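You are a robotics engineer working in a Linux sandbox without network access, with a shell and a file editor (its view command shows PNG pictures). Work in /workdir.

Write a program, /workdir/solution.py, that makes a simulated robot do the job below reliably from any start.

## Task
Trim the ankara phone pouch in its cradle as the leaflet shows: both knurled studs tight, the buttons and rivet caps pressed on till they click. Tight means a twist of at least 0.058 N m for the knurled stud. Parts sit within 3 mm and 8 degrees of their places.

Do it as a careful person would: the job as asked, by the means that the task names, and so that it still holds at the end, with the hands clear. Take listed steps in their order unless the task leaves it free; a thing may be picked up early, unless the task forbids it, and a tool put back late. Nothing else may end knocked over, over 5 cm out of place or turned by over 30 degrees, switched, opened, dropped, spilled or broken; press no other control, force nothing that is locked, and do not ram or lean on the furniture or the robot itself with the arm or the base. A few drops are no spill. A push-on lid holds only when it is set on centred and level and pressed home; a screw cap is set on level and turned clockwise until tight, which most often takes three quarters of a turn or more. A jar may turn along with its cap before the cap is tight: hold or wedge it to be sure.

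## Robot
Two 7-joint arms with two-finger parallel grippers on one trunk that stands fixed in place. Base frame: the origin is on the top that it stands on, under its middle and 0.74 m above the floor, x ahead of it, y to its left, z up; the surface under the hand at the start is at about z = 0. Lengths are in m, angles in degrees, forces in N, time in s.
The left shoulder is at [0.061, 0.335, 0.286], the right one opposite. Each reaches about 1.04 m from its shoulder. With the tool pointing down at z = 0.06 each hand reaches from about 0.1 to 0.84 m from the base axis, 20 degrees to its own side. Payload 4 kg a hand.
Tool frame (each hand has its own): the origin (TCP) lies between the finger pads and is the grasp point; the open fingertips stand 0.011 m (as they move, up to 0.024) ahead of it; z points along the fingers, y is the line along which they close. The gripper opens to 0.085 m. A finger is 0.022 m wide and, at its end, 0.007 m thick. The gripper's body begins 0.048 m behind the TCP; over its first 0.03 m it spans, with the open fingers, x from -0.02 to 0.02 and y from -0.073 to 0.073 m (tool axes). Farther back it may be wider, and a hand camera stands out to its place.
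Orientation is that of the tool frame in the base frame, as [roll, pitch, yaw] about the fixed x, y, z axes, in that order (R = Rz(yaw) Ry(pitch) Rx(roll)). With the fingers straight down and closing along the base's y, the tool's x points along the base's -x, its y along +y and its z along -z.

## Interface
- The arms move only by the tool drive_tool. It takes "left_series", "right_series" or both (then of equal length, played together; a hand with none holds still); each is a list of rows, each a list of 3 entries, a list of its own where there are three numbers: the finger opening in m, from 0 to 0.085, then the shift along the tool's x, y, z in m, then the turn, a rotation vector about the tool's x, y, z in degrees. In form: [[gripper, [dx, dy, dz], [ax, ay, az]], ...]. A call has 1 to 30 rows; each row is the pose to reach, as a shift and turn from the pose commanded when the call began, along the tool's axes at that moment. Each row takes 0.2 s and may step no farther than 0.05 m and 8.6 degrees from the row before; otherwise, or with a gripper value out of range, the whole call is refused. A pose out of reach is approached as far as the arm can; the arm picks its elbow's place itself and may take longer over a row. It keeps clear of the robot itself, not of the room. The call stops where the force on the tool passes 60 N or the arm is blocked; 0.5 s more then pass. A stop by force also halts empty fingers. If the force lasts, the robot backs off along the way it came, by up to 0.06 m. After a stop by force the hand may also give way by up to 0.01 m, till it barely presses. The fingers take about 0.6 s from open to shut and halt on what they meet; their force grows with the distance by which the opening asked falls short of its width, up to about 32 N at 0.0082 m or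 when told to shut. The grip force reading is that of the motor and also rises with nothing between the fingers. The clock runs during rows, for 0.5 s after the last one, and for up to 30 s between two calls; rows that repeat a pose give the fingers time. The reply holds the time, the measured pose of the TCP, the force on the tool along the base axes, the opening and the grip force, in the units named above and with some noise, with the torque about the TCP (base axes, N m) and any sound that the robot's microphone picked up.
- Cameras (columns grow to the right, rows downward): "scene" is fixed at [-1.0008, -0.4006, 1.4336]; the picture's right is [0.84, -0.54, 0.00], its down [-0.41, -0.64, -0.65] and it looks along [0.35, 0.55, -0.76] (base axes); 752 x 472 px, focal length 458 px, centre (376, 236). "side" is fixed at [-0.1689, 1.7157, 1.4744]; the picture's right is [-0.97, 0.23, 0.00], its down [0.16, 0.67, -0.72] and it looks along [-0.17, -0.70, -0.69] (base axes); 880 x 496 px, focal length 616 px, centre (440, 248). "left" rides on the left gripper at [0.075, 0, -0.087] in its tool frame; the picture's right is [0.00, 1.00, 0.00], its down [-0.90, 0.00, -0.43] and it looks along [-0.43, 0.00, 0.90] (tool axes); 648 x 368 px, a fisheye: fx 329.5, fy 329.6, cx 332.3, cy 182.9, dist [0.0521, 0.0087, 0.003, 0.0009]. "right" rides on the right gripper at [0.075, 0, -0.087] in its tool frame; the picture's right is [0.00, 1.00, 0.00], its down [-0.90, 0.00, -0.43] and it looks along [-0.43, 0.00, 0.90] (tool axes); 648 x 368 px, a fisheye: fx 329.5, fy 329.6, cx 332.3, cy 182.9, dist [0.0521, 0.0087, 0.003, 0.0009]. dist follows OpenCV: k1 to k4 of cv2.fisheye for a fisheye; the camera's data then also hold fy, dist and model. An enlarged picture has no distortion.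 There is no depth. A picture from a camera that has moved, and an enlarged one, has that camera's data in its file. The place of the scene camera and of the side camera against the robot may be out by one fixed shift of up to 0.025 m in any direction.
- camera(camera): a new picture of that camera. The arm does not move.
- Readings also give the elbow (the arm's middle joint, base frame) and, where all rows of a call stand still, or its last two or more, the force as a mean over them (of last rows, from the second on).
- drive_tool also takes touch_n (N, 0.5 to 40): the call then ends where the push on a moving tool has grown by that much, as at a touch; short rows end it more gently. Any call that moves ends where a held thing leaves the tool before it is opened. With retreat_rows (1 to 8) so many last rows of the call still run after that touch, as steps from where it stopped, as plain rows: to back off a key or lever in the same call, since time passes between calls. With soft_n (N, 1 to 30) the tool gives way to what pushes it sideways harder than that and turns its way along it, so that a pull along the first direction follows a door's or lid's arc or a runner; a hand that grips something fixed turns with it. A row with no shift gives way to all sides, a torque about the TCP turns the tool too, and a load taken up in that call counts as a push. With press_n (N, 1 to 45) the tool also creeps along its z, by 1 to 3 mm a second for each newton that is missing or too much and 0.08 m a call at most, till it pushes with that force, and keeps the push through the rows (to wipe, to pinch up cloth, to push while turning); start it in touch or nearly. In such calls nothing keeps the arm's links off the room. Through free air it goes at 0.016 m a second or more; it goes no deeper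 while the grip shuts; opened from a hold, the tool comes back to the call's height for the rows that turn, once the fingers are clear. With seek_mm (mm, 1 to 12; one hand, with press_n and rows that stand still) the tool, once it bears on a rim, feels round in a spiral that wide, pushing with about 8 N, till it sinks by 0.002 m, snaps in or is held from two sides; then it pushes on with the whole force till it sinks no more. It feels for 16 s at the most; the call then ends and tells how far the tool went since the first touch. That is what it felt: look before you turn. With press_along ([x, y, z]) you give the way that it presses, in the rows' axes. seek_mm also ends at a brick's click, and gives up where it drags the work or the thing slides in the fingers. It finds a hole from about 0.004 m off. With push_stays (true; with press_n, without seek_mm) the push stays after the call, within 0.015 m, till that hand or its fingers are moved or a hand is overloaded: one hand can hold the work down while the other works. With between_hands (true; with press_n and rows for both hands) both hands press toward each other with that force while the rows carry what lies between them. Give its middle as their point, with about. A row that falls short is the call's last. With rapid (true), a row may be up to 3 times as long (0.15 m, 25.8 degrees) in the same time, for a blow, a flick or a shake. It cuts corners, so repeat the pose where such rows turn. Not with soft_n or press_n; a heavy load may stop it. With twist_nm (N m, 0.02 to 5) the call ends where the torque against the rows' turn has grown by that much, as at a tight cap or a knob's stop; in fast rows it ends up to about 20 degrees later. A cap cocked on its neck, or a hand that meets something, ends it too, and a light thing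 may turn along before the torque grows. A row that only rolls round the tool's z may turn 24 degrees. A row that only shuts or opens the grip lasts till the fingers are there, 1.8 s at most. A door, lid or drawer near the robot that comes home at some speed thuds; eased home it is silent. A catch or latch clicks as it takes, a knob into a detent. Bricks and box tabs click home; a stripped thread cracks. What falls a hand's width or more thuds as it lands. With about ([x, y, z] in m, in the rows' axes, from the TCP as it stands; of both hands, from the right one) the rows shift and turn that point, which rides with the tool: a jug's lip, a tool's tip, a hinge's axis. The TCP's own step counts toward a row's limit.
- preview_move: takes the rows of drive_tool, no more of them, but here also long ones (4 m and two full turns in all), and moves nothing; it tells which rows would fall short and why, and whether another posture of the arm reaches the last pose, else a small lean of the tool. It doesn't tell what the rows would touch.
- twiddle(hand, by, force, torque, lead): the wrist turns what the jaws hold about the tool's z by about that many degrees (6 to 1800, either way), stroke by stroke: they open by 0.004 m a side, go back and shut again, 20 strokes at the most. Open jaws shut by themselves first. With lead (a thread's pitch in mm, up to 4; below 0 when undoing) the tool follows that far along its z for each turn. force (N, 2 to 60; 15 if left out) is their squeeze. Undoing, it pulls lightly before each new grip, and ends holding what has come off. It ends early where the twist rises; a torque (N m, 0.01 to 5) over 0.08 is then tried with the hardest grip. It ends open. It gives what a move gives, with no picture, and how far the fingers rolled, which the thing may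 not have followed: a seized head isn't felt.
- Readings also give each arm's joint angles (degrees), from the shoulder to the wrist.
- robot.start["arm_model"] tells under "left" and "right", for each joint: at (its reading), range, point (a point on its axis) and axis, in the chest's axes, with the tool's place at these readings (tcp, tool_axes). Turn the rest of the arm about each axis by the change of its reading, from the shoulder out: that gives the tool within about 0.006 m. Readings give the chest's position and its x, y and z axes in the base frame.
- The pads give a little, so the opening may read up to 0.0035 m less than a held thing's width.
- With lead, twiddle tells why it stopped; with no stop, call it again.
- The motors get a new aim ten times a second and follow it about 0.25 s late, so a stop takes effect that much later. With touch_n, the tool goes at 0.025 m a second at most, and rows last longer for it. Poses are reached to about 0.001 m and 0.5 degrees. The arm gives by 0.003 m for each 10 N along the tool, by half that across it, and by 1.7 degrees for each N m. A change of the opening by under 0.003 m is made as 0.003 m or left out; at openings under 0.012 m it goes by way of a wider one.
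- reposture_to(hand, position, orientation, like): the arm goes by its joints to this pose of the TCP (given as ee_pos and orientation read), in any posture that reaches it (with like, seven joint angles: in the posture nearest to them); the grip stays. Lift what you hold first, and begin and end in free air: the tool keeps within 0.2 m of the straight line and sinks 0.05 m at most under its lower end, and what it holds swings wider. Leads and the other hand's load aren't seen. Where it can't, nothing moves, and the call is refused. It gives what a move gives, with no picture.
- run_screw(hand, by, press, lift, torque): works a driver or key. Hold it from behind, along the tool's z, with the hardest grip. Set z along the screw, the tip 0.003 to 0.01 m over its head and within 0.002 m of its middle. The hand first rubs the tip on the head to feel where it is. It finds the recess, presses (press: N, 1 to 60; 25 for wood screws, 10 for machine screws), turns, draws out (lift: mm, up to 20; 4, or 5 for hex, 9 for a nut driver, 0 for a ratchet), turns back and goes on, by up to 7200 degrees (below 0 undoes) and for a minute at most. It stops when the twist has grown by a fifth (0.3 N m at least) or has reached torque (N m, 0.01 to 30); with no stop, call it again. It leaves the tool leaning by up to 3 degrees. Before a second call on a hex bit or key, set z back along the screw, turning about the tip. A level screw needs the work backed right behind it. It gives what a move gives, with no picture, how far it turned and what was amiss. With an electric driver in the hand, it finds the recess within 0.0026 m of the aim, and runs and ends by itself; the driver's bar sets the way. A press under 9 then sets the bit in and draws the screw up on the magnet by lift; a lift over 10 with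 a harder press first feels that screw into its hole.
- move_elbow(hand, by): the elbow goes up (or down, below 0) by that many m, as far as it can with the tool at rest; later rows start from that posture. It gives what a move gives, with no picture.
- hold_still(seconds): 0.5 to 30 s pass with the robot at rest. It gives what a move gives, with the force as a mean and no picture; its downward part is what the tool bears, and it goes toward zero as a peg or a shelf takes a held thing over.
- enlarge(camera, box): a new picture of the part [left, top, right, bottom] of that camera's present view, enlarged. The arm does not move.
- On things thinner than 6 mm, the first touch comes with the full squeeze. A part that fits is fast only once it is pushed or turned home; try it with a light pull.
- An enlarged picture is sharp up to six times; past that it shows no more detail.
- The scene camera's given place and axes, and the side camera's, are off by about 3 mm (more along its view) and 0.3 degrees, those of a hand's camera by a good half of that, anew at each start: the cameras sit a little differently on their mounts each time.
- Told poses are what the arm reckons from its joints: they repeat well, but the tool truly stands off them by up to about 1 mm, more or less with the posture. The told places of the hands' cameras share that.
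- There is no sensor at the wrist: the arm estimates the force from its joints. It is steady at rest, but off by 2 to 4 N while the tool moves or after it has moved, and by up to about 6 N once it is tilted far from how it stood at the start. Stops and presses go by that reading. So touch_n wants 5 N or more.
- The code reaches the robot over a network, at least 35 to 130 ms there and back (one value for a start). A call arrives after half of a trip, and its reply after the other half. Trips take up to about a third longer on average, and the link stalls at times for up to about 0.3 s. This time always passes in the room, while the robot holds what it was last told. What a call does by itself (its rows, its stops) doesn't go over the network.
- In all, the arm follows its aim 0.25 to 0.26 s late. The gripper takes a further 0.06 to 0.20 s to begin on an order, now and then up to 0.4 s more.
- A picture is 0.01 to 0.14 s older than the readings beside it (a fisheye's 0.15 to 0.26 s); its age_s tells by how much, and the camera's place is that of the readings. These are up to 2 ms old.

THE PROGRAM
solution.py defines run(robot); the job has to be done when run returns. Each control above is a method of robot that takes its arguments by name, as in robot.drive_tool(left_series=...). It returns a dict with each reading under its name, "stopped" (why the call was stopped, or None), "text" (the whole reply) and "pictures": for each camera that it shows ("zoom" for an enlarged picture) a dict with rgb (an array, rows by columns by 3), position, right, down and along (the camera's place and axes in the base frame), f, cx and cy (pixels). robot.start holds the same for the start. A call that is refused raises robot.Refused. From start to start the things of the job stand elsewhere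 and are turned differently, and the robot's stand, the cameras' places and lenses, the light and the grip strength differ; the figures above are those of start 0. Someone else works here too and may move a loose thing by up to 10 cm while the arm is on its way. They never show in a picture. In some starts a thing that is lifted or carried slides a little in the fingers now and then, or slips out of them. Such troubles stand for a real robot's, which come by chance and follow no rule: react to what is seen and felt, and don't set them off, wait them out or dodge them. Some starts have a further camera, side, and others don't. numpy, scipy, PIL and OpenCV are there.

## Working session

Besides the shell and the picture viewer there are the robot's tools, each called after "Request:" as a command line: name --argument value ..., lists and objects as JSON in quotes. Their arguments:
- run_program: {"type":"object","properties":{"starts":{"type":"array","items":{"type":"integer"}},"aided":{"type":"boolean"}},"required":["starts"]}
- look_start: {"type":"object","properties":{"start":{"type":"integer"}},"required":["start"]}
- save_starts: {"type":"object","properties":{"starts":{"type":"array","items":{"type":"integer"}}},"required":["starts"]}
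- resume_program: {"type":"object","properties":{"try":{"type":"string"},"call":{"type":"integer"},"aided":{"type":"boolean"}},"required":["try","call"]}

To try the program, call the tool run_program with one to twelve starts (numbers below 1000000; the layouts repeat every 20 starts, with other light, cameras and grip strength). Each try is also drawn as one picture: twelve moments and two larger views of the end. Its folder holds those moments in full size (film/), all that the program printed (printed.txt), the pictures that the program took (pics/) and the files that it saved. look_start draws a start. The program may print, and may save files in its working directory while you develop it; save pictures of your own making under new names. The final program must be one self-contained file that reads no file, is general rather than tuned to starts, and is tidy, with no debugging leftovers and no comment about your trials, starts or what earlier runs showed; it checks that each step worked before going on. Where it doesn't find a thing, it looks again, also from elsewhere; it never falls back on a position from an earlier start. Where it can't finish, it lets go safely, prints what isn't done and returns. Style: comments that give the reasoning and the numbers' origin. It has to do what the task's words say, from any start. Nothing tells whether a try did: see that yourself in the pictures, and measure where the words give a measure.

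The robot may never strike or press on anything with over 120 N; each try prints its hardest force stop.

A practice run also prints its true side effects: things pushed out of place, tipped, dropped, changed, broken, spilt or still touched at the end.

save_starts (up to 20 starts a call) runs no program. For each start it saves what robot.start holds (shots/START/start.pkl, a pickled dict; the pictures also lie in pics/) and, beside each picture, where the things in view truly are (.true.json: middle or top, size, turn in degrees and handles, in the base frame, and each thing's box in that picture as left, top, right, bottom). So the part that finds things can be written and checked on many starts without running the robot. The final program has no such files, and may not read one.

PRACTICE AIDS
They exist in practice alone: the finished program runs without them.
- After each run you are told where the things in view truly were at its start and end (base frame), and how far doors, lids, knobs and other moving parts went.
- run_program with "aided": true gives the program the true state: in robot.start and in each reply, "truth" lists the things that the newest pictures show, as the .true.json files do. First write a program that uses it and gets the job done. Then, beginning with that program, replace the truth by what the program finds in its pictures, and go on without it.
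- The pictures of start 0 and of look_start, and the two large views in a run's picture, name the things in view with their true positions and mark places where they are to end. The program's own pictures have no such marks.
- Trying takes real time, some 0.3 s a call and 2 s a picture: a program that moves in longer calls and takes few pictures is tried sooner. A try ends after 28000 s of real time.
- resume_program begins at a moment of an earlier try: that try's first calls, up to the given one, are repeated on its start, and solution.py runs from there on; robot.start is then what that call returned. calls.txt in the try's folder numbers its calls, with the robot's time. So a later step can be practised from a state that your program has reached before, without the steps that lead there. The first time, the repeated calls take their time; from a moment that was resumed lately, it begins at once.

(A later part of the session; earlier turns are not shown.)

```bash
cd /workdir; cat dev/src/00_head.py dev/src/10_parts.py dev/src/40_hand.py
```

```text
"""Trim the ankara phone pouch as its leaflet shows.

The leaflet's order is: two strap loops, two knurled studs, the closing tab, the large
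button, three covered buttons, the pocket band and two rivet caps.  Every part goes the
same way: it is found in survey pictures, measured from two sides close up, gripped,
measured again in the fingers over its pin, set down by touch, checked in a new picture,
and then screwed or pressed home.

Lengths are in m and angles in degrees.  Sizes of parts and fingers were measured in
enlarged hand-camera pictures; every place comes from the pictures of the present run.
"""
import copy
import itertools
import math
from dataclasses import dataclass, field, replace

import cv2
import numpy as np
from scipy.optimize import least_squares
from scipy.spatial import cKDTree
from scipy.spatial.transform import Rotation

MM = 0.001
X, Y, Z = np.eye(3)


class Trouble(Exception):
    """A step did not work; the text says what was seen or felt."""


def turn(axis, degrees):
    return Rotation.from_rotvec(np.multiply(axis, degrees), degrees=True).as_matrix()


def wrap(degrees, period=360.0):
    return (degrees + period / 2) % period - period / 2


def ramp(value, low, high):
    return np.clip((value - low) / (high - low), 0.0, 1.0)


def norm(vector):
    return float(np.linalg.norm(vector))


@dataclass
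class Pose:
    """A frame: its origin and its axes (as columns) in the frame that holds it."""
    at: np.ndarray
    axes: np.ndarray = field(default_factory=lambda: np.eye(3))

    @staticmethod
    def level(x, y, z, yaw=0.0):
        return Pose(np.array([x, y, z], float), turn(Z, yaw))

    @property
    def yaw(self):
        return math.degrees(math.atan2(self.axes[1, 0], self.axes[0, 0]))

    @property
    def tilt(self):
        return math.degrees(math.acos(np.clip(self.axes[2, 2], -1.0, 1.0)))

    def place(self, points):
        return np.asarray(points) @ self.axes.T + self.at

    def local(self, points):
        return (np.asarray(points) - self.at) @ self.axes

    def inverse(self):
        return Pose(-self.at @ self.axes, self.axes.T)

    def shifted(self, by):
        return Pose(self.at + by, self.axes)

    def nudged(self, step):
        """Shifted by step[:3] and turned about its origin by the rotation vector step[3:]."""
        return Pose(self.at + step[:3], turn(step[3:], 1.0) @ self.axes)

    def __matmul__(self, inner):
        return Pose(self.place(inner.at), self.axes @ inner.axes)


# ------------------------------------------------------------------------------- parts

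def circle(radius, z, x=0.0, y=0.0, count=32):
    angles = np.linspace(0, 2 * np.pi, count, endpoint=False)
    return np.c_[x + radius * np.cos(angles), y + radius * np.sin(angles), np.full(count, z)] * MM


@dataclass(eq=False)
class Kind:
    """A kind of thing.  Its frame stands in the middle of its underside, z up."""
    name: str
    colour: str
    bodies: list           # clouds of points, each the corners of a convex body
    rings: list            # (circle, +1 on the top or -1 underneath): holes and prints
    flat: bool = False
    metal: bool = False
    snaps: bool = False    # it is pressed onto its pin

    def __post_init__(self):
        self.cloud = np.concatenate(self.bodies)
        self.size = np.ptp(self.cloud, axis=0)
        self.middle = np.array([0.0, 0.0, self.size[2] / 2])

    def seam(self, inset):
        """40 points on each side of a rectangle that lies so far inside the top's edge."""
        corners = np.c_[rectangle(*(self.size[:2] / 2 - inset)), np.full(4, self.size[2])]
        return np.linspace(corners, np.roll(corners, -1, 0), 50, axis=1)[:, 5:-5].reshape(-1, 3)


def turned(profile, x=0.0, y=0.0, count=48):
    """A turned body, from its (radius, height) profile in mm."""
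    return np.concatenate([circle(r, z, x, y, count) for r, z in profile])


def domed_part(name, colour, radius, height, dome):
    """A button or cap: a drum, its lower edge broken, under an elliptic dome."""
    profile = [(radius - 0.5, 0), (radius, 0.5)] + [
        (radius * math.cos(a) + 0.01, height - dome * (1 - math.sin(a)))
        for a in np.radians(range(0, 91, 15))]
    return Kind(name, colour, [turned(profile)], [(circle(2.5, 0), -1)],
                metal=colour == "chrome", snaps=True)


def flat_part(name, colour, corners, holes, rounding):
    """A 4 mm thick patch with 5 mm holes and rounded edges."""
    edge = [(1.6 + rounding * math.sin(a), z + side * rounding * (1 - math.cos(a)))
            for z, side in ((0, 1), (4, -1)) for a in np.radians([0, 45, 90])]
    body = np.concatenate([turned(edge, x, y, 16)
                           for x, y in corners - (1.6 + rounding) * np.sign(corners)])
    return Kind(name, colour, [body], [(circle(2.5, 4, x, y, 16), 1) for x, y in holes], True)


def rectangle(half_x, half_y):
    return [(half_x, half_y), (-half_x, half_y), (-half_x, -half_y), (half_x, -half_y)]


STRAP = flat_part("strap loop", "navy", rectangle(24, 10), [(-17, 0), (5, 0)], 0.4)
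TAB = flat_part("closing tab", "yellow", [(34, 20), (-21.5, 20), (-34, 13), (-34, -13),
                                          (-21.5, -20), (34, -20)], [(-16, 0), (22, 0)], 1.1)
BAND = flat_part("pocket band", "navy", rectangle(24, 45), [(0, 34), (0, -34)], 1.4)
STUD = Kind("knurled stud", "yellow", [turned([(4.5, 0), (7.0, 3), (7.25, 3.5), (7.25, 11.4), (7.0, 12)])],
            [(circle(2.3, 12), 1), (circle(2.9, 0), -1), (circle(4.0, 0), -1)], metal=True)
LARGE = domed_part("large button", "navy", 13.5, 11, 3)
WHITE, ORANGE, GREEN = (domed_part(colour + " button", colour, 10.5, 10, 3)
                        for colour in ("white", "orange", "green"))
CAP = domed_part("rivet cap", "chrome", 7, 8.4, 4.8)
KINDS = STRAP, STUD, TAB, LARGE, WHITE, ORANGE, GREEN, BAND, CAP

TABLE_Z, BOARD_Z, STAND_Z, POUCH_Z = 0.0, 9 * MM, 17 * MM, 27 * MM
LEVELS = TABLE_Z, BOARD_Z, STAND_Z, POUCH_Z, POUCH_Z + 4 * MM

# The pouch's frame lies in the middle of its top, x toward the tab's end and y toward the
# dotted stripe.  Its 4 mm pins have pointed tips; the two threaded posts are only chamfered.
CLOTH = Kind("pouch", "cloth", [np.c_[rectangle(90, 50), np.zeros(4)] * MM], [], True)
PIN_PLACES = [(-58, 34, 9.7), (-58, -34, 9.7), (-9, 31, 6.2), (-9, 0, 6.2), (-9, -31, 6.2),
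              (31, 35, 6.2), (31, -35, 6.2), (38, 0, 10.2), (76, 0, 6.2)]
PINS = Kind("pins", "white",
            [turned([(2, 0), (2, h - 2.5), (0.9, h)], x, y, 16) for x, y, h in PIN_PLACES]
            + [turned([(2, 0), (2, 12.2), (1.3, 13)], 53, y, 16) for y in (35, -35)], [])


@dataclass(eq=False)
class Place:
    """Where a part belongs.  All in mm: its seat in the pouch's frame, the heights of its
    pins above the seat, and how high it rests there before it is fastened."""
    kind: Kind
    seat: tuple
    pins: tuple
    loose: float = 0.0

    def on(self, pouch):
        return pouch @ Pose.level(*np.multiply(self.seat, MM))

    def holds(self, pouch, pose):
        """Whether a part at a pose sits on this place's pins.  A round part's middle can be
        there in no other way, which is well, since the tilt of bright metal is hard to see."""
        error = self.on(pouch).inverse() @ pose
        x, y, z = (error.place(self.kind.middle) - self.kind.middle) / MM
        askew = wrap(error.yaw, 180 if self.kind is BAND else 360)
        square = not self.kind.flat or (error.tilt < 5 and abs(askew) < 5)
        return square and math.hypot(x, y) < 2.5 and -3 < z < self.loose + 2.5


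LEAFLET_STEPS = [
    Place(STRAP, (48, 35, 0), (6.2, 13)), Place(STRAP, (48, -35, 0), (6.2, 13)),
    Place(STUD, (53, 35, 4), (9,), 4.4), Place(STUD, (53, -35, 4), (9,), 4.4),
    Place(TAB, (54, 0, 0), (6.2, 10.2)),
    Place(LARGE, (38, 0, 4), (6.2,), 1.2),
    Place(WHITE, (-9, 31, 0), (6.2,), 1.2), Place(ORANGE, (-9, 0, 0), (6.2,), 1.2),
    Place(GREEN, (-9, -31, 0), (6.2,), 1.2),
    Place(BAND, (-58, 0, 0), (9.7, 9.7)),
    Place(CAP, (-58, 34, 4), (5.7,), 2.0), Place(CAP, (-58, -34, 4), (5.7,), 2.0)]


# ------------------------------------------------------------------------------- hands

def attitude(yaw, lean):
    """Tool axes with the fingers down, leaning about the line along which they close.

    At yaw 0 the camera is on the robot's side; a lean above 0 tips the wrist away from it.
    """
    return turn(Z, yaw) @ turn(Y, lean) @ np.diag([-1.0, 1.0, -1.0])


def fingertip(gap):
    """How far the fingertips stand ahead of the TCP: they swing on links 57.5 mm long."""
    return math.sqrt(0.0575 ** 2 - (gap / 2 - 0.0055) ** 2) - 0.033


@dataclass
class Stance:
    """A pose of the tool.  Its yaw is not wrapped, so it also tells how the wrist is wound."""
    at: np.ndarray
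    yaw: float
    lean: float = 0.0

    @property
    def pose(self):
        return Pose(self.at, attitude(self.yaw, self.lean))

    def shifted(self, by):
        return Stance(self.at + by, self.yaw, self.lean)

    def raised(self, z):
        return Stance(np.array([*self.at[:2], z]), self.yaw, self.lean)

    def near(self, other, distance, degrees):
        return (norm(self.at - other.at) < distance
                and math.hypot(self.yaw - other.yaw, self.lean - other.lean) < degrees)

    def toward(self, goal, step, degrees):
        """Stances on the straight way to a goal, no farther apart than the two limits."""
        angle = math.hypot(goal.yaw - self.yaw, goal.lean - self.lean)
        count = max(1, math.ceil(norm(goal.at - self.at) / step), math.ceil(angle / degrees))
        return [Stance(self.at + (goal.at - self.at) * t, self.yaw + (goal.yaw - self.yaw) * t,
                       self.lean + (goal.lean - self.lean) * t)
                for t in np.arange(1, count + 1) / count]


@dataclass
class Load:
    """A part in the fingers: its pose in the tool's frame and its width between the pads."""
    kind: Kind
    held: Pose
    width: float


class Hand:
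    """One arm with its gripper and camera."""

    OPEN = 0.085

    def __init__(self, robot, side):
        self.robot, self.side, self.reply = robot, side, robot.start
        self.mount = Pose(np.zeros(3))
        self.fisheye = View(robot.start["pictures"][side], self.tool, self.mount)
        model = robot.start["arm_model"][side]
        self.shoulder = np.add(robot.start["chest position"], model["point"][1])
        self.roll_sense = np.sign(model["axis"][6][2])      # the two arms are mirror images
        self.gap, self.clicks = self.OPEN, 0
        self.load = None
        # The last joint turns 175 degrees either way, round about these yaws over the board.
        self.easy_yaw = -130.0 if side == "right" else -170.0
        self.resync()

    def read(self, name):
        return self.reply[f"{self.side}_{name}"]

    @property
    def tool(self):
        axes = Rotation.from_euler("xyz", self.read("orientation"), degrees=True).as_matrix()
        return Pose(np.array(self.read("ee_pos"), float), axes)

    @property
    def lowest(self):
        """The height of the fingertips' lower corner."""
        tip = fingertip(self.read("finger_gap"))
        return self.tool.place([[-11 * MM, 0, tip], [11 * MM, 0, tip]])[:, 2].min()

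    def resync(self):
        """Takes the measured pose for the commanded one, from which rows are counted."""
        self.aim = self.tool
        across, along = self.aim.axes[:, 1], self.aim.axes[:, 2]
        yaw = math.degrees(math.atan2(-across[0], across[1]))
        lean = math.degrees(math.atan2(-along @ turn(Z, yaw) @ X, -along[2]))
        # The last joint's reading tells which way round the wrist is wound.
        excess = self.roll(Stance(self.aim.at, yaw, lean)) - self.roll_sense * self.read("joint angles")[6]
        self.stance = Stance(self.aim.at, yaw - 360 * round(excess / 360), lean)

    def wrist(self, stance):
        """The wrist's middle, 0.31 m behind the TCP, as seen from the shoulder."""
        return stance.pose.place(-0.3095 * Z) - self.shoulder

    def roll(self, stance):
        """About the angle that the last joint has at a stance."""
        x, y, _ = self.wrist(stance)
        return 180 + stance.yaw - math.degrees(math.atan2(y, x))

    def note(self, reply):
        self.reply = reply
        self.clicks += any(sound in str(reply.get("heard")) for sound in ("snap", "click"))
        return reply["stopped"]

    def rows(self, stances):
        steps = [self.aim.inverse() @ stance.pose for stance in stances]
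        return [[self.gap, step.at.tolist(),
                 Rotation.from_matrix(step.axes).as_rotvec(degrees=True).tolist()] for step in steps]

    def play(self, stances, **options):
        """Drives through the stances; gives the reason if the robot stopped on the way."""
        for first in range(0, len(stances), 30):
            batch = stances[first:first + 30]
            turning = any((s.yaw, s.lean) != (self.stance.yaw, self.stance.lean) for s in batch)
            stopped = self.note(self.robot.drive_tool(**{self.side + "_series": self.rows(batch)},
                                                      **options))
            if not stopped:
                self.stance, self.aim = batch[-1], batch[-1].pose
            elif turning:
                self.resync()
                return stopped
            else:
                self.stance = Stance(self.tool.at, self.stance.yaw, self.stance.lean)
                self.aim = self.stance.pose
                return stopped
        return None

    def move(self, *goals, step=0.04, rest=0):
        """Goes through free air; rest rows at the end let the arm settle for a picture."""
        for _ in range(2):
            path = [self.stance]
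            for goal in goals:
                if goal is goals[-1] or not goal.near(path[-1], 3 * MM, 0.1):
                    path += path[-1].toward(goal, step, 7.5)
            stopped = self.play(path[1:] + [path[-1]] * rest)
            if stopped:
                raise Trouble(f"the {self.side} arm stopped: {stopped}")
            error = self.tool.inverse() @ self.aim
            if norm(error.at) < 5 * MM and Rotation.from_matrix(error.axes).magnitude() < 0.05:
                return
            # Rows count from the commanded pose, which after a stop is known only to a degree;
            # over a long way that adds up, and a short second move makes it good.
            self.resync()
            goals = goals[-1:]
            if norm(self.read("wrist_force")) > 12:
                break
        raise Trouble(f"the {self.side} arm fell short of its aim")

    def settle(self, goal, offset=np.zeros(3), tolerance=0.4 * MM):
        """Brings a point that rides on the tool the last few mm to a goal, by the readings.

        The joints come to rest up to 1 mm off their aim.  About half of that stays from one
        small step to the next, so half of it is made good each time.
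        """
        for _ in range(5):
            x, y, z = goal - self.tool.place(offset)
            if math.hypot(x, y) < tolerance and abs(z) < 0.7 * MM:
                return
            self.move(self.stance.shifted([x / 2, y / 2, np.clip(z, -1.2 * MM, 1.2 * MM)]))

    def sink(self, by, step=1.2 * MM, force=6):
        """Goes down until it touches; tells whether it did.  Short rows keep the touch light."""
        goal = self.stance.shifted(-by * Z)
        return self.play(self.stance.toward(goal, step, 7.5), touch_n=force) is not None

    def lift(self, by, step=0.01, rest=0):
        self.move(self.stance.shifted(by * Z), step=step, rest=rest)

    def push(self, force, seconds):
        """Presses straight down, then takes the load off: the arm has given 0.3 mm for each N."""
        self.play([self.stance] * round(seconds / 0.2), press_n=force,
                  press_along=(-Z @ self.aim.axes).tolist())
        self.stance = Stance(self.tool.at - 0.3 * MM * force * Z, self.stance.yaw, self.stance.lean)
        self.aim = self.stance.pose
        self.back_off(0.0)

    def back_off(self, by):
        """Rises out of a contact, and counts from where the tool then is."""
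        goal = self.stance.raised(self.tool.at[2] + by)
        self.play(self.stance.toward(goal, 0.008, 7.5) + [goal])
        self.stance = Stance(self.tool.at, self.stance.yaw, self.stance.lean)
        self.aim = self.stance.pose

    def set_gap(self, gap):
        self.gap = float(np.clip(gap, 0.0, self.OPEN))
        self.play([self.stance] * 2)

    def holds_load(self):
        """The pads give up to 3.5 mm; empty fingers shut to the 5 mm less that is asked."""
        return bool(self.load) and -4 * MM < self.read("finger_gap") - self.load.width < 3 * MM

    def check_hold(self):
        if not self.holds_load():
            raise Trouble(f"the {self.load.kind.name} is not in the fingers")

    def let_go(self):
        """Opens by 3 mm a side, which also fences in a part that would roll, and rises."""
        self.set_gap(self.load.width + 6 * MM if self.load else self.read("finger_gap") + 6 * MM)
        self.load = None
        self.back_off(0.02)

    def twiddle(self, **options):
        """Turns what the fingers hold, stroke by stroke; gives the reason if it ended early."""
        stopped = self.note(self.robot.twiddle(hand=self.side, **options))
        self.resync()
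        return stopped

    def comfortable(self, stance):
        """Whether the wrist is well inside the 0.243 to 0.73 m from the shoulder that the elbow
        allows, and the last joint well inside its 175 degrees."""
        return 0.265 < norm(self.wrist(stance)) < 0.71 and abs(self.roll(stance)) < 155

    @property
    def contorted(self):
        """Reaching across the trunk can leave the shoulder bent over backward."""
        first, second, *_ = self.read("joint angles")
        return abs(first) > 140 or second < -15

    def unwind(self, stance):
        """Goes by the joints to a stance, in a posture like the one that the arm began in."""
        angles = Rotation.from_matrix(stance.pose.axes).as_euler("xyz", degrees=True)
        self.note(self.robot.reposture_to(hand=self.side, position=stance.at.tolist(),
                                          orientation=angles.tolist(),
                                          like=list(self.robot.start[self.side + "_joint angles"])))
        self.resync()

    def reaches(self, goals):
        """Asks the robot whether it can go through these stances from where it is."""
        path = [self.stance]
        for goal in goals:
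            path += path[-1].toward(goal, 1.0, 100.0)
        try:
            reply = self.robot.preview_move(**{self.side + "_series": self.rows(path[1:])})
        except self.robot.Refused:
            return False
        return "every row is in reach" in reply["text"]

    def picture(self):
        reply = self.robot.camera(camera=self.side)
        return View(reply["pictures"][self.side], self.tool, self.mount)

    def enlarge(self, box):
        reply = self.robot.enlarge(camera=self.side, box=[int(edge) for edge in box])
        return View(reply["pictures"]["zoom"], self.tool, self.mount)

    def look(self, point, radius):
        """An enlarged picture of what lies within a radius of a point."""
        self.fisheye.tool = self.tool
        self.fisheye.remount(self.mount)
        size = np.array(self.fisheye.rgb.shape[1::-1])
        # A box of 108 px is enlarged six times; a smaller one would show no more.
        half = np.clip(radius * self.fisheye.scale(point), 54, 170)
        middle = np.clip(self.fisheye.project(point), 20, size - 20)
        extent = np.minimum(half, np.minimum(middle, size - middle))
        return self.enlarge([*(middle - extent), *(middle + extent)])
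```

```bash
cd /workdir; cat dev/src/25_find.py; cat dev/trace.py dev/x_drops.py dev/x_drag.py
```

```text
def colour_map(rgb, colour, step):
    """How much each pixel of a plan with this step looks like the colour, from 0 to 1.

    The logarithms of red/green and blue/green hardly change with the light.  They read about
    (-0.1, 0.5) on navy, (0.5, 0.5) on magenta, (0.25, -1.1) on yellow and brass, (0.6, -0.8)
    on orange, (-0.8, -0.5) on green, (0.3, -0.3) on wood and (-0.1, 0) on the board.
    """
    smooth = cv2.GaussianBlur(rgb, (0, 0), max(0.5, 0.8 * MM / step))
    log = np.log(smooth.astype(np.float32) + 6.0)
    red, blue = log[..., 0] - log[..., 1], log[..., 2] - log[..., 1]
    yellow = ramp(-blue - red, 0.3, 0.6)
    if colour == "yellow":
        return yellow * ramp(red, -0.3, -0.1)
    if colour == "navy":
        return ramp(blue - np.maximum(red, 0), 0.18, 0.33)
    if colour == "cloth":
        return ramp(blue, 0.12, 0.27)
    if colour == "green":
        return ramp(-red, 0.35, 0.6)
    if colour == "orange":
        return ramp(red, 0.2, 0.35) * ramp(-blue, 0.4, 0.6) * ramp(red + 0.4 * blue, 0.0, 0.1)
    grey = 1 - ramp(np.hypot(red, blue + 0.06), 0.17, 0.3)
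    around = cv2.medianBlur(smooth[..., 0], round(20 * MM / step) * 2 + 1)
    bright = ramp(log[..., 0] - np.log(around + 6.0), 0.05, 0.3)
    if colour == "white":
        return grey * bright
    # Chrome has no hue of its own, but it glitters where the board and shadows are smooth.
    detail = log[..., 0] - cv2.GaussianBlur(log[..., 0], (0, 0), 2 * MM / step)
    glitter = ramp(np.sqrt(cv2.GaussianBlur(detail ** 2, (0, 0), 1.5 * MM / step)), 0.012, 0.05)
    return ramp(cv2.GaussianBlur(grey, (0, 0), 1.5 * MM / step), 0.5, 0.9) * np.maximum(glitter, bright)


def stencil(corners, step, half):
    """A filter that gives the mean inside a convex outline less twice that of a belt round it."""
    mask = np.zeros((2 * half + 1,) * 2, np.uint8)
    hull = cv2.convexHull(np.round((corners[:, :2] / step + half) * 16).astype(np.int32))
    cv2.fillConvexPoly(mask, hull, 1, shift=4)
    away = cv2.distanceTransform(1 - mask, cv2.DIST_L2, 3) * step
    belt = (away > 4 * MM) & (away < 10 * MM)
    return (mask / mask.sum() - 2 * belt / belt.sum()).astype(np.float32)


def match_shape(image, cloud, step, yaws):
    """For each pixel, the best response of a colour map to an outline, and the yaw of it."""
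    half = int((np.hypot(cloud[:, 0], cloud[:, 1]).max() + 10 * MM) / step) + 1
    scores = np.array([cv2.filter2D(image, -1, stencil(cloud @ turn(Z, yaw).T, step, half),
                                    borderType=cv2.BORDER_REPLICATE) for yaw in yaws])
    return scores.max(0), np.asarray(yaws)[scores.argmax(0)]


def candidates(views, kind, points, count):
    """The likeliest places of a part on a grid of points, by colour and size: (score, pose)."""
    step = norm(points[0, 1] - points[0, 0])
    near = np.ones((int(12 * MM / step) | 1,) * 2)
    scores, yaws = [], []
    for view in views:
        rgb, shown = view.plan(points)
        # What is hidden may have any colour: else a corner of the band would pass for a strap.
        image = np.where(shown, colour_map(rgb, kind.colour, step), 0.5).astype(np.float32)
        score, yaw = match_shape(image, kind.cloud, step, range(0, 180, 6) if kind.flat else [0])
        scores.append(np.maximum(score, 0))
        yaws.append(yaw)
    # Views from different sides put a tall part up to 6 mm apart, and brass that mirrors the
    # light has no colour in some of them, so the two best views nearby count.
    support = np.sort([cv2.dilate(score, near) for score in scores], axis=0)[-2:].mean(0)
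    scores = np.array(scores)
    merit = 0.9 * support + 0.1 * scores.max(0)
    found = []
    for _ in range(count):
        best = np.unravel_index(merit.argmax(), merit.shape)
        if merit[best] < 0.12:
            break
        yaw = yaws[scores[:, best[0], best[1]].argmax()][best]
        found.append((float(merit[best]), Pose(points[best], turn(Z, yaw))))
        merit[np.linalg.norm(points - points[best], axis=-1) < 0.55 * kind.size[:2].sum()] = 0
    return found


def outline(kind, pose, view, rings=True):
    """Points of a part on the edges that a view should show, and the edges' normals there."""
    points, tangents = [], []
    for body in kind.bodies:
        pixels = view.project(pose.place(body))
        hull = cv2.convexHull(pixels.astype(np.float32), returnPoints=False)[:, 0]
        hull = np.r_[hull, hull[0]]
        sides = np.diff(pixels[hull], axis=0)
        run = np.r_[0, np.cumsum(np.linalg.norm(sides, axis=1))]
        count = int(np.clip(run[-1] / view.scale(pose.at) / (0.7 * MM), 20, 140))
        marks = np.linspace(0, run[-1], count, endpoint=False)
        points.append(np.stack([np.interp(marks, run, column) for column in body[hull].T], -1))
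        tangents.append(sides[np.searchsorted(run, marks, "right") - 1])
    sight = pose.local(view.camera.at)
    for ring, side in kind.rings if rings else ():
        if side * sight[2] > 0.25 * norm(sight):
            seen = view.project(pose.place(ring))
            points.append(ring)
            tangents.append(np.roll(seen, -1, 0) - np.roll(seen, 1, 0))
    normals = np.concatenate(tangents)[:, ::-1] * [1, -1]
    return np.concatenate(points), normals / np.linalg.norm(normals, axis=1, keepdims=True)


def edge_strength(view, blur, pixels, normals):
    """The colour gradient across and along the expected edge, at rows of pixels per normal."""
    xx, xy, yy = np.moveaxis(sample(view.filtered(blur)[0], pixels), -1, 0)
    nx, ny = normals.T[..., None].astype(np.float32)
    across = np.maximum(xx * nx * nx + 2 * xy * nx * ny + yy * ny * ny, 0)
    return np.sqrt(across), np.sqrt(np.maximum(xx + yy - across, 0))


def stitching(view, kind, pose, blur=1.0, moved=np.zeros((1, 2))):
    """How much lighter the four seams of a flat part, 2.2 mm inside its edges, are than the cloth
    on both sides of them, for each shift in pixels.  The band's edge hardly shows on the pouch's
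    stripe of the same cloth, but its seams do."""
    lines = (view.project(pose.place(kind.seam(inset * MM))) for inset in (2.2, 1.3, 3.1))
    seam, *beside = (sample(view.filtered(blur)[1], line[:, None] + moved).reshape(4, 40, -1).mean(1)
                     for line in lines)
    return seam - np.maximum(*beside)


def slide_outline(views, kind, pose, reach, step=0.35 * MM):
    """Tries the outline at level shifts of up to reach; gives the best score and pose."""
    shifts = grid(Pose(np.zeros(3)), reach, reach, step).reshape(-1, 3)
    total = 0.0
    for view in views:
        points, normals = outline(kind, pose, view)
        pixels = view.project(pose.place(points))
        moved = view.project(pose.at + shifts) - view.project(pose.at)
        blur = 0.7 * step * view.scale(pose.at)
        across, along = edge_strength(view, blur, pixels[:, None] + moved, normals)
        total = total + np.mean(across / (across + 2 * along + 0.03), axis=0)
        if kind.flat:
            total = total + stitching(view, kind, pose, blur, moved).mean(0)
    return float(total.max()) / len(views), pose.shifted(shifts[total.argmax()])


def edge_offsets(view, kind, pose, reach, blur):
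    """For each outline point, how far off along its normal the nearest clear edge lies (m)."""
    points, normals = outline(kind, pose, view)
    scale = view.scale(pose.at)
    offsets = np.linspace(-reach, reach, 33)
    pixels = view.project(pose.place(points))
    across, along = edge_strength(view, blur * scale,
                                  pixels[:, None] + normals[:, None] * offsets[:, None] * scale,
                                  normals)
    inner = across[:, 1:-1]
    peaks = (inner >= across[:, :-2]) & (inner > across[:, 2:]) & (inner > 2 * along[:, 1:-1])
    merit = peaks * (inner > 0.015) * inner * np.exp(-(offsets[1:-1] / reach) ** 2)
    clear = (merit.max(1) > 0) & view.inside(pixels, 5)
    return points[clear], normals[clear], offsets[1:-1][merit.argmax(1)][clear], len(points)


SLIDE, SPIN = [0, 1], [5]          # components of a step as Pose.nudged takes it
RISE, TILT = [2], [3, 4]
FREE = SLIDE + RISE + TILT + SPIN
SEEN = 0.4                         # an outline with this share on edges is the part's


def fit_outline(views, kind, pose, free, coarse=1):
    """Draws an outline onto the edges within about coarse mm; gives the share of it that then
    lies on one, and its pose."""
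    unit = np.diag([MM, MM, MM, 1.0, 1.0, 1.0])[free]
    size, blur = coarse * MM, min(coarse, 5) * 0.1 * MM
    for reach in (0.9, 0.7, 0.5, 0.5):
        slopes, offsets = [], []
        for view in views:
            points, normals, offset, _ = edge_offsets(view, kind, pose, reach * size, blur)
            here = view.project(pose.place(points))
            slopes.append(np.array([np.sum((view.project(pose.nudged(u).place(points)) - here)
                                           * normals, 1) for u in unit]).T / view.scale(pose.at))
            offsets.append(offset)
        slopes, offsets = np.concatenate(slopes) / size, np.concatenate(offsets) / size
        step = np.zeros(len(free))
        for _ in range(8):
            weighted = slopes.T / (1 + ((offsets - slopes @ step) / 0.15) ** 2)
            step = np.linalg.solve(weighted @ slopes + 0.01 * np.eye(len(free)), weighted @ offsets)
        pose = pose.nudged(step @ unit)
    shares = [np.sum(abs(offset) < 0.3 * size) / count for *_, offset, count
              in (edge_offsets(view, kind, pose, 0.6 * size, blur) for view in views)]
    return float(min(shares)), pose


def lies_at(view, kind, pose):
    """Whether a view shows a part at a pose, within the play that it has on its pins."""
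    if not kind.flat:
        share, fitted = fit_outline([view], kind, slide_outline([view], kind, pose, 3 * MM)[1], SLIDE)
        # A part has 0.55 or more of its outline on edges; the print round a bare pin has 0.45 at most.
        return share > 0.48 and norm(fitted.at - pose.at) < 2.7 * MM
    shifts = grid(pose, 1.6 * MM, 1.6 * MM, 0.2 * MM).reshape(-1, 3)
    moved = view.project(shifts) - view.project(pose.at)
    spin = math.degrees(1.5 * MM / (kind.size.max() - 0.022))
    poses = [pose @ Pose.level(0, 0, rise * MM, yaw)
             for rise in (-1, 0, 1) for yaw in np.linspace(-spin, spin, 9)]
    # The weakest of the four seams has a contrast of 0.2 or more; off the pins it is under 0.03.
    return max(stitching(view, kind, pose, 1.0, moved).min(0).max() for pose in poses) > 0.05


def centred(kind, axes, middle):
    return Pose(middle - axes @ kind.middle, axes)


def underside(kind, pose):
    return float(pose.place(kind.cloud)[:, 2].min())


def along_sight(view, point, z):
    """The point at height z on a view's line of sight to a point."""
    ray = point - view.camera.at
    return view.camera.at + ray * (z - view.camera.at[2]) / ray[2]


def resting_fits(views, kind, spot):
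    """Fits of a part that lies squarely on one of the known levels, near a spot of its colour."""
    if kind.flat:
        attitudes = [turn(Z, spot.yaw + end + off) for end in (0, 180) for off in (-3, -1.5, 0, 1.5, 3)]
    else:
        attitudes = [np.eye(3), turn(Y, 180)] + [turn(Z, a) @ turn(Y, 90) for a in range(0, 360, 15)]
    tries = []
    for axes, level in itertools.product(attitudes, LEVELS):
        height = -((kind.cloud - kind.middle) @ axes[2]).min()
        pose = centred(kind, axes, along_sight(views[-1], spot.at, level + height))
        tries.append(slide_outline(views, kind, pose, 5 * MM, 0.5 * MM))
    fits = []
    for _, pose in sorted(tries, key=lambda t: -t[0])[:8]:
        spin = SPIN if kind.flat or abs(pose.tilt - 90) < 45 else []
        pose = slide_outline(views, kind, pose, MM, 0.25 * MM)[1]
        pose = fit_outline(views, kind, pose, SLIDE + spin)[1]
        # The cameras tell heights to 1 or 2 mm, so the height is free for the verdict.
        share, free = fit_outline(views, kind, pose, SLIDE + RISE + spin)
        if abs(free.at[2] - pose.at[2]) < 3 * MM:
            fits.append((share - 15 * abs(free.at[2] - pose.at[2]), pose))
    return fits


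def leaning_fits(views, patches, kind, spot):
    """Fits of a part in any attitude: first to the patch of its colour, then to its edges."""
    if kind.flat:
        attitudes = [turn(Z, spot.yaw) @ turn(axis, 30) for axis in (0 * X, X, -X, Y, -Y)]
    else:
        attitudes = [np.eye(3)] + [turn(Z, a) @ turn(Y, tilt)
                                   for tilt in (35, 70) for a in range(0, 360, 45)]
    tries = []
    for axes, z in itertools.product(attitudes, (0.008, 0.022, 0.036)):
        pose = centred(kind, axes, along_sight(views[-1], spot.at, z))
        for coarse in (4 + kind.size.max() / (10 * MM), 5, 2):
            share, pose = fit_outline(patches, kind, pose, FREE, coarse)
        tries.append((share, pose))
    fits = []
    for _, pose in sorted(tries, key=lambda t: -t[0])[:24]:
        # A patch of colour hardly tells the two ends of a part apart.
        for axes in (pose.axes, pose.axes @ turn(Z if kind.flat else Y, 180)):
            twin = fit_outline(views, kind, centred(kind, axes, pose.place(kind.middle)), FREE, 2)[1]
            fits.append(fit_outline(views, kind, twin, FREE))
    return fits


def hole_verdict(views, kind, pose):
    """From -1 to 1: whether the hole under a button or cap is dark where it ought to show."""
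    verdicts = []
    for view in views:
        sight = pose.local(view.camera.at)
        if kind.snaps and sight[2] < -0.25 * norm(sight):
            hole, face = (sample(view.rgb, view.project(pose.place(circle(r, 0)))[None]).sum(-1) + 30
                          for r in (1.5, 3.6))
            verdicts.append(2 * ramp(np.percentile(np.log(face / hole), 25), 0.0, 0.3) - 1)
    return float(np.mean(verdicts)) if verdicts else 0.0


def colour_verdict(patches, kind, pose):
    """How much more of the part's colour there is within its outline than just outside it."""
    verdicts = []
    for view in patches:
        middle = view.project(pose.place(kind.middle))
        spokes = view.project(pose.place(outline(kind, pose, view, rings=False)[0])) - middle
        beyond = 1 + 2.5 * MM * view.scale(pose.at) / np.linalg.norm(spokes, axis=1, keepdims=True)
        rows = middle + np.array([0.4 * spokes, 0.65 * spokes, 0.85 * spokes, beyond * spokes])
        likeness = np.maximum(sample(view.rgb[..., 0], rows) - 100.0, 0).mean(1) / 150
        verdicts.append(likeness[:3].mean() - likeness[3])
    return float(np.mean(verdicts))


def levelled(kind, pose):
    """A part that seems to lean a little near a known level is taken to lie squarely on it."""
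    x, y, z = pose.place(kind.middle) - kind.middle
    level = min(LEVELS, key=lambda level: abs(level - z))
    slight = pose.tilt < (6 if kind.flat else 12) and abs(level - z) < 3.5 * MM
    return Pose.level(x, y, level, pose.yaw) if slight else pose


def measure(views, plain, kind, near):
    """A loose part's pose from close views of two sides, or None if it is not near there.

    plain holds the same views with what is known to have the part's colour painted out.
    """
    spots = candidates(plain[-1:], kind, grid(Pose(near), 0.06, 0.06, MM), 3)
    patches = [view.patches(kind.colour, near) for view in plain]
    for score, spot in sorted(spots, key=lambda s: norm(s[1].at - near)):
        if score < 0.15 or norm(spot.at - near) > 0.04:
            continue
        # A free fit catches more stray edges than a bound one, most of all on metal, whose
        # sides mirror the ground.  So it has to be clearly better.
        fits = [(share, (0.25 if kind.metal else 0.12) - 0.08 * (abs(pose.tilt - 90) < 45), pose)
                for share, pose in resting_fits(views, kind, spot)]
        fits += [(share, 0.0, pose) for share, pose in leaning_fits(views, patches, kind, spot)]
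        rated = []
        for share, bonus, pose in fits:
            if share > 0.3 and underside(kind, pose) > -3 * MM:
                colour = colour_verdict(patches, kind, pose)
                # Share and colour add up to 1.3 or more on a part, and to under 1.2 on anything
                # else; brass reads 0.1 less, and chrome can be told by its edges alone.
                sure = share > 0.53 if kind is CAP else share + colour > 1.25 - 0.1 * kind.metal
                seams = np.mean([stitching(view, kind, pose) for view in views]) if kind.flat else 0.0
                merit = share + bonus + 0.3 * colour + 0.2 * hole_verdict(views, kind, pose) + seams
                rated += [(merit, pose)] if sure or (seams > 0.15 and colour > 0.3) else []
        if rated:
            return levelled(kind, max(rated, key=lambda fit: fit[0])[1])
    return None


# ---- development tracing (not part of the final program)
import time as _time, traceback as _tb
_F = open("trace.txt", "w"); _S = dict(n=0, t=0.0, depth=0, truth=[])
def _fmt(v):
    if isinstance(v, Pose):
        return "P(%.1f,%.1f,%.1f y%.1f t%.1f)" % (*(v.at * 1000), v.yaw, math.degrees(math.acos(np.clip(v.axes[2, 2], -1, 1))))
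    if isinstance(v, Stance): return "S(%.1f,%.1f,%.1f y%.0f l%.0f)" % (*(v.at * 1000), v.yaw, v.lean)
    if isinstance(v, Plan): return "Plan(%.1f %s %s %s a%.0f%s)" % (v.cost, v.hand.side, _fmt(v.pick), _fmt(v.drop), v.aside * 1000, "" if v.to_seat else " BENCH")
    if isinstance(v, Hand): return v.side[0].upper()
    if isinstance(v, Kind): return v.name.split()[0]
    if isinstance(v, Place): return v.kind.name.split()[0] + str(v.seat[1])
    if isinstance(v, View): return "V"
    if isinstance(v, np.ndarray): return str(np.round(v * 1000, 1).tolist()) if v.size < 7 else "A"
    if isinstance(v, (float, np.floating)): return "%.4g" % v
    if isinstance(v, (list, tuple)): return "[" + ",".join(_fmt(x) for x in v[:4]) + "]"
    if isinstance(v, Job) or callable(v): return ""
    return str(v)[:40]
def _log(s):
    _F.write("%4d %5.0f %s%s\n" % (_S["n"], _S["t"], " " * _S["depth"], s)); _F.flush()
_move = Hand.move
def _mv(s, *g, **k):
    try: _move(s, *g, **k)
    except Trouble: _log("move failed: aim %s at %s joints %s" % (_fmt(g[-1]), _fmt(s.stance), s.read("joint angles"))); raise
Hand.move = _mv
def _wrap(f, name, extra=None, enter=False):
    def g(*a, **k):
        if enter: _log("> %s %s" % (name, " ".join(_fmt(x) for x in a)))
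        _S["depth"] += 1; t0 = _time.process_time()
        try: r = f(*a, **k)
        except Exception as e:
            _S["depth"] -= 1; _log("!! %s %s: %s" % (name, type(e).__name__, e)); raise
        _S["depth"] -= 1; dt = _time.process_time() - t0
        if not enter or r is not None:
            _log("%s %s -> %s%s%s" % (name, "" if enter else " ".join(_fmt(x) for x in a), _fmt(r), extra(a, r) if extra else "", " cpu%.1f" % dt if dt > 1.5 and not enter else ""))
        return r
    return g
def _truth(a, r):
    ks = [x.kind if isinstance(x, Place) else x for x in a if isinstance(x, (Kind, Place))]
    if not ks: return ""
    key = {"closing": "tab", "pocket": "band"}.get(ks[0].name.split()[0], ks[0].name.split()[0])
    return "  TRUE " + " ".join("%s y%s t%s" % (np.round(np.array(t["centre"]) * 1000).astype(int).tolist(), t["yaw"], t.get("tilt")) for t in _S["truth"] if key in t["name"] and "pouch" not in t["name"]) if _S["truth"] else ""
for _n in ("survey", "calibrate", "fit", "grip", "set_down", "press_home", "screw_home", "inspect", "lay_down", "free_hands", "fasten", "shove", "study_band"):
    if hasattr(Job, _n): setattr(Job, _n, _wrap(getattr(Job, _n), _n, None, True))
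for _n in ("plan", "refit", "sits", "feel_top"):
    if hasattr(Job, _n): setattr(Job, _n, _wrap(getattr(Job, _n), _n, _truth if _n != "plan" else None))
Job.lower = _wrap(Job.lower, "lower", lambda a, r: _truth(a, r))
Hand.unwind = _wrap(Hand.unwind, "unwind", lambda a, r: str(a[0].read("joint angles")))
Hand.check_hold = _wrap(Hand.check_hold, "hold", lambda a, r: " at %s mount %s" % (_fmt((a[0].tool @ a[0].load.held).at), _fmt(a[0].mount.at)) + " gap %.1f F %.0f W %s held %s" % (a[0].read("finger_gap") * 1000, a[0].read("grasp_force"), a[0].read("wrist_force"), _fmt(a[0].load.held.place(a[0].load.kind.middle))))
_loc = Pouch.locate
_eap = cv2.estimateAffinePartial2D
def _eap2(*a, **k):
    r = _eap(*a, **k); _S["inl"] = "%d/%d" % (r[1].sum(), len(a[0])); return r
cv2.estimateAffinePartial2D = _eap2
def _locate(s, v, *a):
    _S["inl"] = ""; r = _loc(s, v, *a); _S["copy"] or _log("locate %s %s %s" % (r, _fmt(s.pose), _S["inl"])); return r
Pouch.locate = _locate
_wp = Pouch.without_print; _S["copy"] = False
def _wpr(s, v):
    _S["copy"] = True; r = _wp(s, v); _S["copy"] = False; return r
Pouch.without_print = _wpr
_fo = fit_outline
def fit_outline(v, k, p, *free):
    r = _fo(v, k, p, *free); _S.setdefault("q", []).append("%.2f" % r[0]); return r
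_log0 = _log
def _log(s):
    q = _S.pop("q", None); _log0(s + (" q=" + ",".join(q[-2:]) if q else ""))
measure = _wrap(measure, "measure", _truth); solve_mount = _wrap(solve_mount, "solve_mount")
import pickle as _pk
_P = open("views.pkl", "wb")
def _keep(f):
    def g(s, *a):
        v = f(s, *a); _pk.dump((_S["n"], s.side, v.tool.at, v.tool.axes, s.mount.at, s.mount.axes), _P); _P.flush(); return v
    return g
Hand.enlarge, Hand.picture = _keep(Hand.enlarge), _keep(Hand.picture)
_cal = Job.calibrate
def _calib(s, h):
    _cal(s, h); p = s.pouch
    _pk.dump(dict(marks=p.marks, looks=p.looks.astype(np.uint8), print=p.print.astype(np.float16), foot=(s.leaflet.foot.at, s.leaflet.foot.axes),
                  mounts={h.side: (h.mount.at, h.mount.axes) for h in s.hands}), open("state.pkl", "wb"))
Job.calibrate = _calib
_settle = Hand.settle
def _st(s, goal, offset=np.zeros(3), **k):
    n = _S["n"]; es = [goal - s.tool.place(offset)]; mv = s.move
    def move(*a, **kk): mv(*a, **kk); es.append(goal - s.tool.place(offset))
    s.move = move
    try: _settle(s, goal, offset, **k)
    finally: del s.move
    if norm(es[-1][:2]) > 0.0006 or _S["n"] - n > 5: _log("settle %s %s" % (s.side[0], " ".join(_fmt(e) for e in es)))
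Hand.settle = _st
class _Robot:
    def __init__(s, r): s._r, s.start, s.Refused = r, r.start, r.Refused
    def __getattr__(s, name):
        def call(**k):
            _S["n"] += 1
            r = getattr(s._r, name)(**k); _S["t"] = r.get("t", _S["t"])
            if r.get("truth"):
                names = {t["name"] for t in r["truth"]}
                _S["truth"] = list(r["truth"]) + [t for t in _S["truth"] if t["name"] not in names]
            side = k.get("hand") or ("left" if "left_series" in k else "right")
            if name == "preview_move":
                if "every row is in reach" not in r["text"]: _log("preview: " + r["text"][:130].replace("\n", " "))
            elif name == "twiddle" or r.get("heard") or "press_n" in k or (r.get("stopped") and "touch_n" not in k):
                _log("%s %s z=%s F=%s heard=%s rolled=%s stop=%s" % (name, {x: k[x] for x in k if "series" not in x and x != "hand"}, r.get(side + "_ee_pos"), r.get(side + "_wrist_force"), r.get("heard"), r.get("fingers rolled"), str(r.get("stopped"))[:90]))
            return r
        return call
_survey = Job.survey
def _sv(s, *a):
    _survey(s, *a)
    for k, ps in s.loose.items():
        if ps: _log("  loose %s %s%s" % (_fmt(k), " ".join("(%.0f,%.0f)" % tuple(p.at[:2] * 1000) for p in ps), _truth([k], 0)))
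Job.survey = _sv
_sb = Job.study_band
def _sb2(s, h, p):
    _sb(s, h, p); _pk.dump(dict(marks=s.pouch.marks, looks=s.pouch.looks.astype(np.uint8)), open("state2.pkl", "wb"))
Job.study_band = _sb2
_run = run
_print = print
def print(*a): _log("PRINT " + " ".join(map(str, a))); _print(" ".join(map(str, a))[:70])
def run(robot):
    try: globals().get("_experiment", _run)(_Robot(robot))
    except Exception: _log(_tb.format_exc()); print("CRASH")


# ---- practice only: lets go of parts in mid-carry, to exercise the recovery
_DROP = dict(seen=set(), rng=None, only=None)
_travel0 = Job.travel
def _travel(s, hand, goal, step=0.04, rest=2):
    key, rng = len(s.done), _DROP["rng"]
    if hand.load and key not in _DROP["seen"] and (_DROP["only"] is None or key in _DROP["only"]):
        _DROP["seen"].add(key)
        s.clear_way_for(hand)
        path = [hand.stance]
        for g in s.route(hand.stance, goal):
            if not g.near(path[-1], 3 * MM, 0.1): path += path[-1].toward(g, step, 7.5)
        k = int(rng.integers(1, len(path) - 1))
        path = path[1:k + 3]
        if len(path) > 12: hand.play(path[:-12]); k -= len(path) - 12; path = path[-12:]
        rows = hand.rows(path)
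        for row in rows[k - 1:]: row[0] = hand.load.width + 5 * MM
        hand.gap = rows[-1][0]
        hand.note(s.robot.drive_tool(**{hand.side + "_series": rows})); hand.resync()
        _log("INJECT %s at %s" % (_fmt(hand.load.kind), _fmt(path[k - 1])))
        raise Trouble("injected")
    _travel0(s, hand, goal, step, rest)
Job.travel = _travel
Job.screw_home = lambda s, hand, place: None
_fit0 = Job.fit
def _fit(s, place):
    _fit0(s, place)
Job.fit = _fit
def print(*a):
    _log("PRINT " + " ".join(map(str, a)))
    if not str(a[0]).startswith("Mishap"): _print(" ".join(map(str, a))[:70])
def _experiment(robot):
    _DROP["rng"] = np.random.default_rng(int(robot.start["pictures"]["right"]["rgb"].sum()))
    job = Job(robot)
    job.TRIES = 6
    job.persist(job.prepare)
    for place in LEAFLET_STEPS:
        t0 = _S["t"]
        try:
            job.persist(job.fit, place)
            _log("RESULT %s ok attempts %d time %.0f" % (_fmt(place), job.attempt, _S["t"] - t0))
        except (Trouble, robot.Refused):
            _log("RESULT %s FAILED time %.0f%s" % (_fmt(place), _S["t"] - t0, _truth([place], 0)))
            print("failed", _fmt(place))
            if place.kind.flat: break
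            job.free_hands(); job.done.append(place); job.survey()
    job.free_hands()


def _experiment(robot):
    job = Job(robot)
    def where(hand, key, near):
        hand.gap = 0.0
        hand.move(hand.stance.raised(0.14))
        r = robot.camera(camera="scene"); r2 = robot.camera(camera=hand.side)
        ts = [t for t in list(r["truth"]) + list(r2["truth"]) if key in t["name"]]
        t = min(ts, key=lambda t: norm(np.array(t["centre"][:2]) - near[:2]))
        _log("  %s at %s yaw %s tilt %s; board %s" % (key, t["centre"], t["yaw"], t.get("tilt"), [t["centre"] for t in r["truth"] if "board" in t["name"]]))
        return np.array(t["centre"])
    for hand, key, at, moves in ((job.right, "tab", (.287, -.041), [(-25, 0, 4), (-25, 0, 4), (0, -30, 4), (0, 30, 6)]),
                                 (job.right, "strap", (.362, -.024), [(10, 0, 4), (25, 0, 4), (20, 0, 3), (0, -30, 6)]),
                                 (job.left, "band", (.377, .34), [(28, 0, 4), (25, 0, 4), (0, -30, 4), (0, -30, 6)])):
        at = np.array([*at, 0.0])
        hand.gap = 0.0
        job.travel(hand, Stance(at + [0, 0, 0.14], hand.easy_yaw))
        for dx, dy, force in moves:
            at = where(hand, key, at)
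            hand.move(Stance(at + [0, 0, 0.04], hand.stance.yaw))
            touched = hand.sink(0.025)
            z = hand.tool.at[2]
            goal = hand.stance.shifted(np.array([dx, dy, 0]) * MM)
            st = hand.play(hand.stance.toward(goal, 0.004, 7.5), press_n=force)
            _log("drag %s %s touched %s z %.1f -> %s F %s stop %s" % (key, (dx, dy, force), touched, z * 1000, _fmt(hand.tool.at), hand.read("wrist_force"), st))
            hand.resync(); hand.back_off(0.02)
        where(hand, key, at)
```

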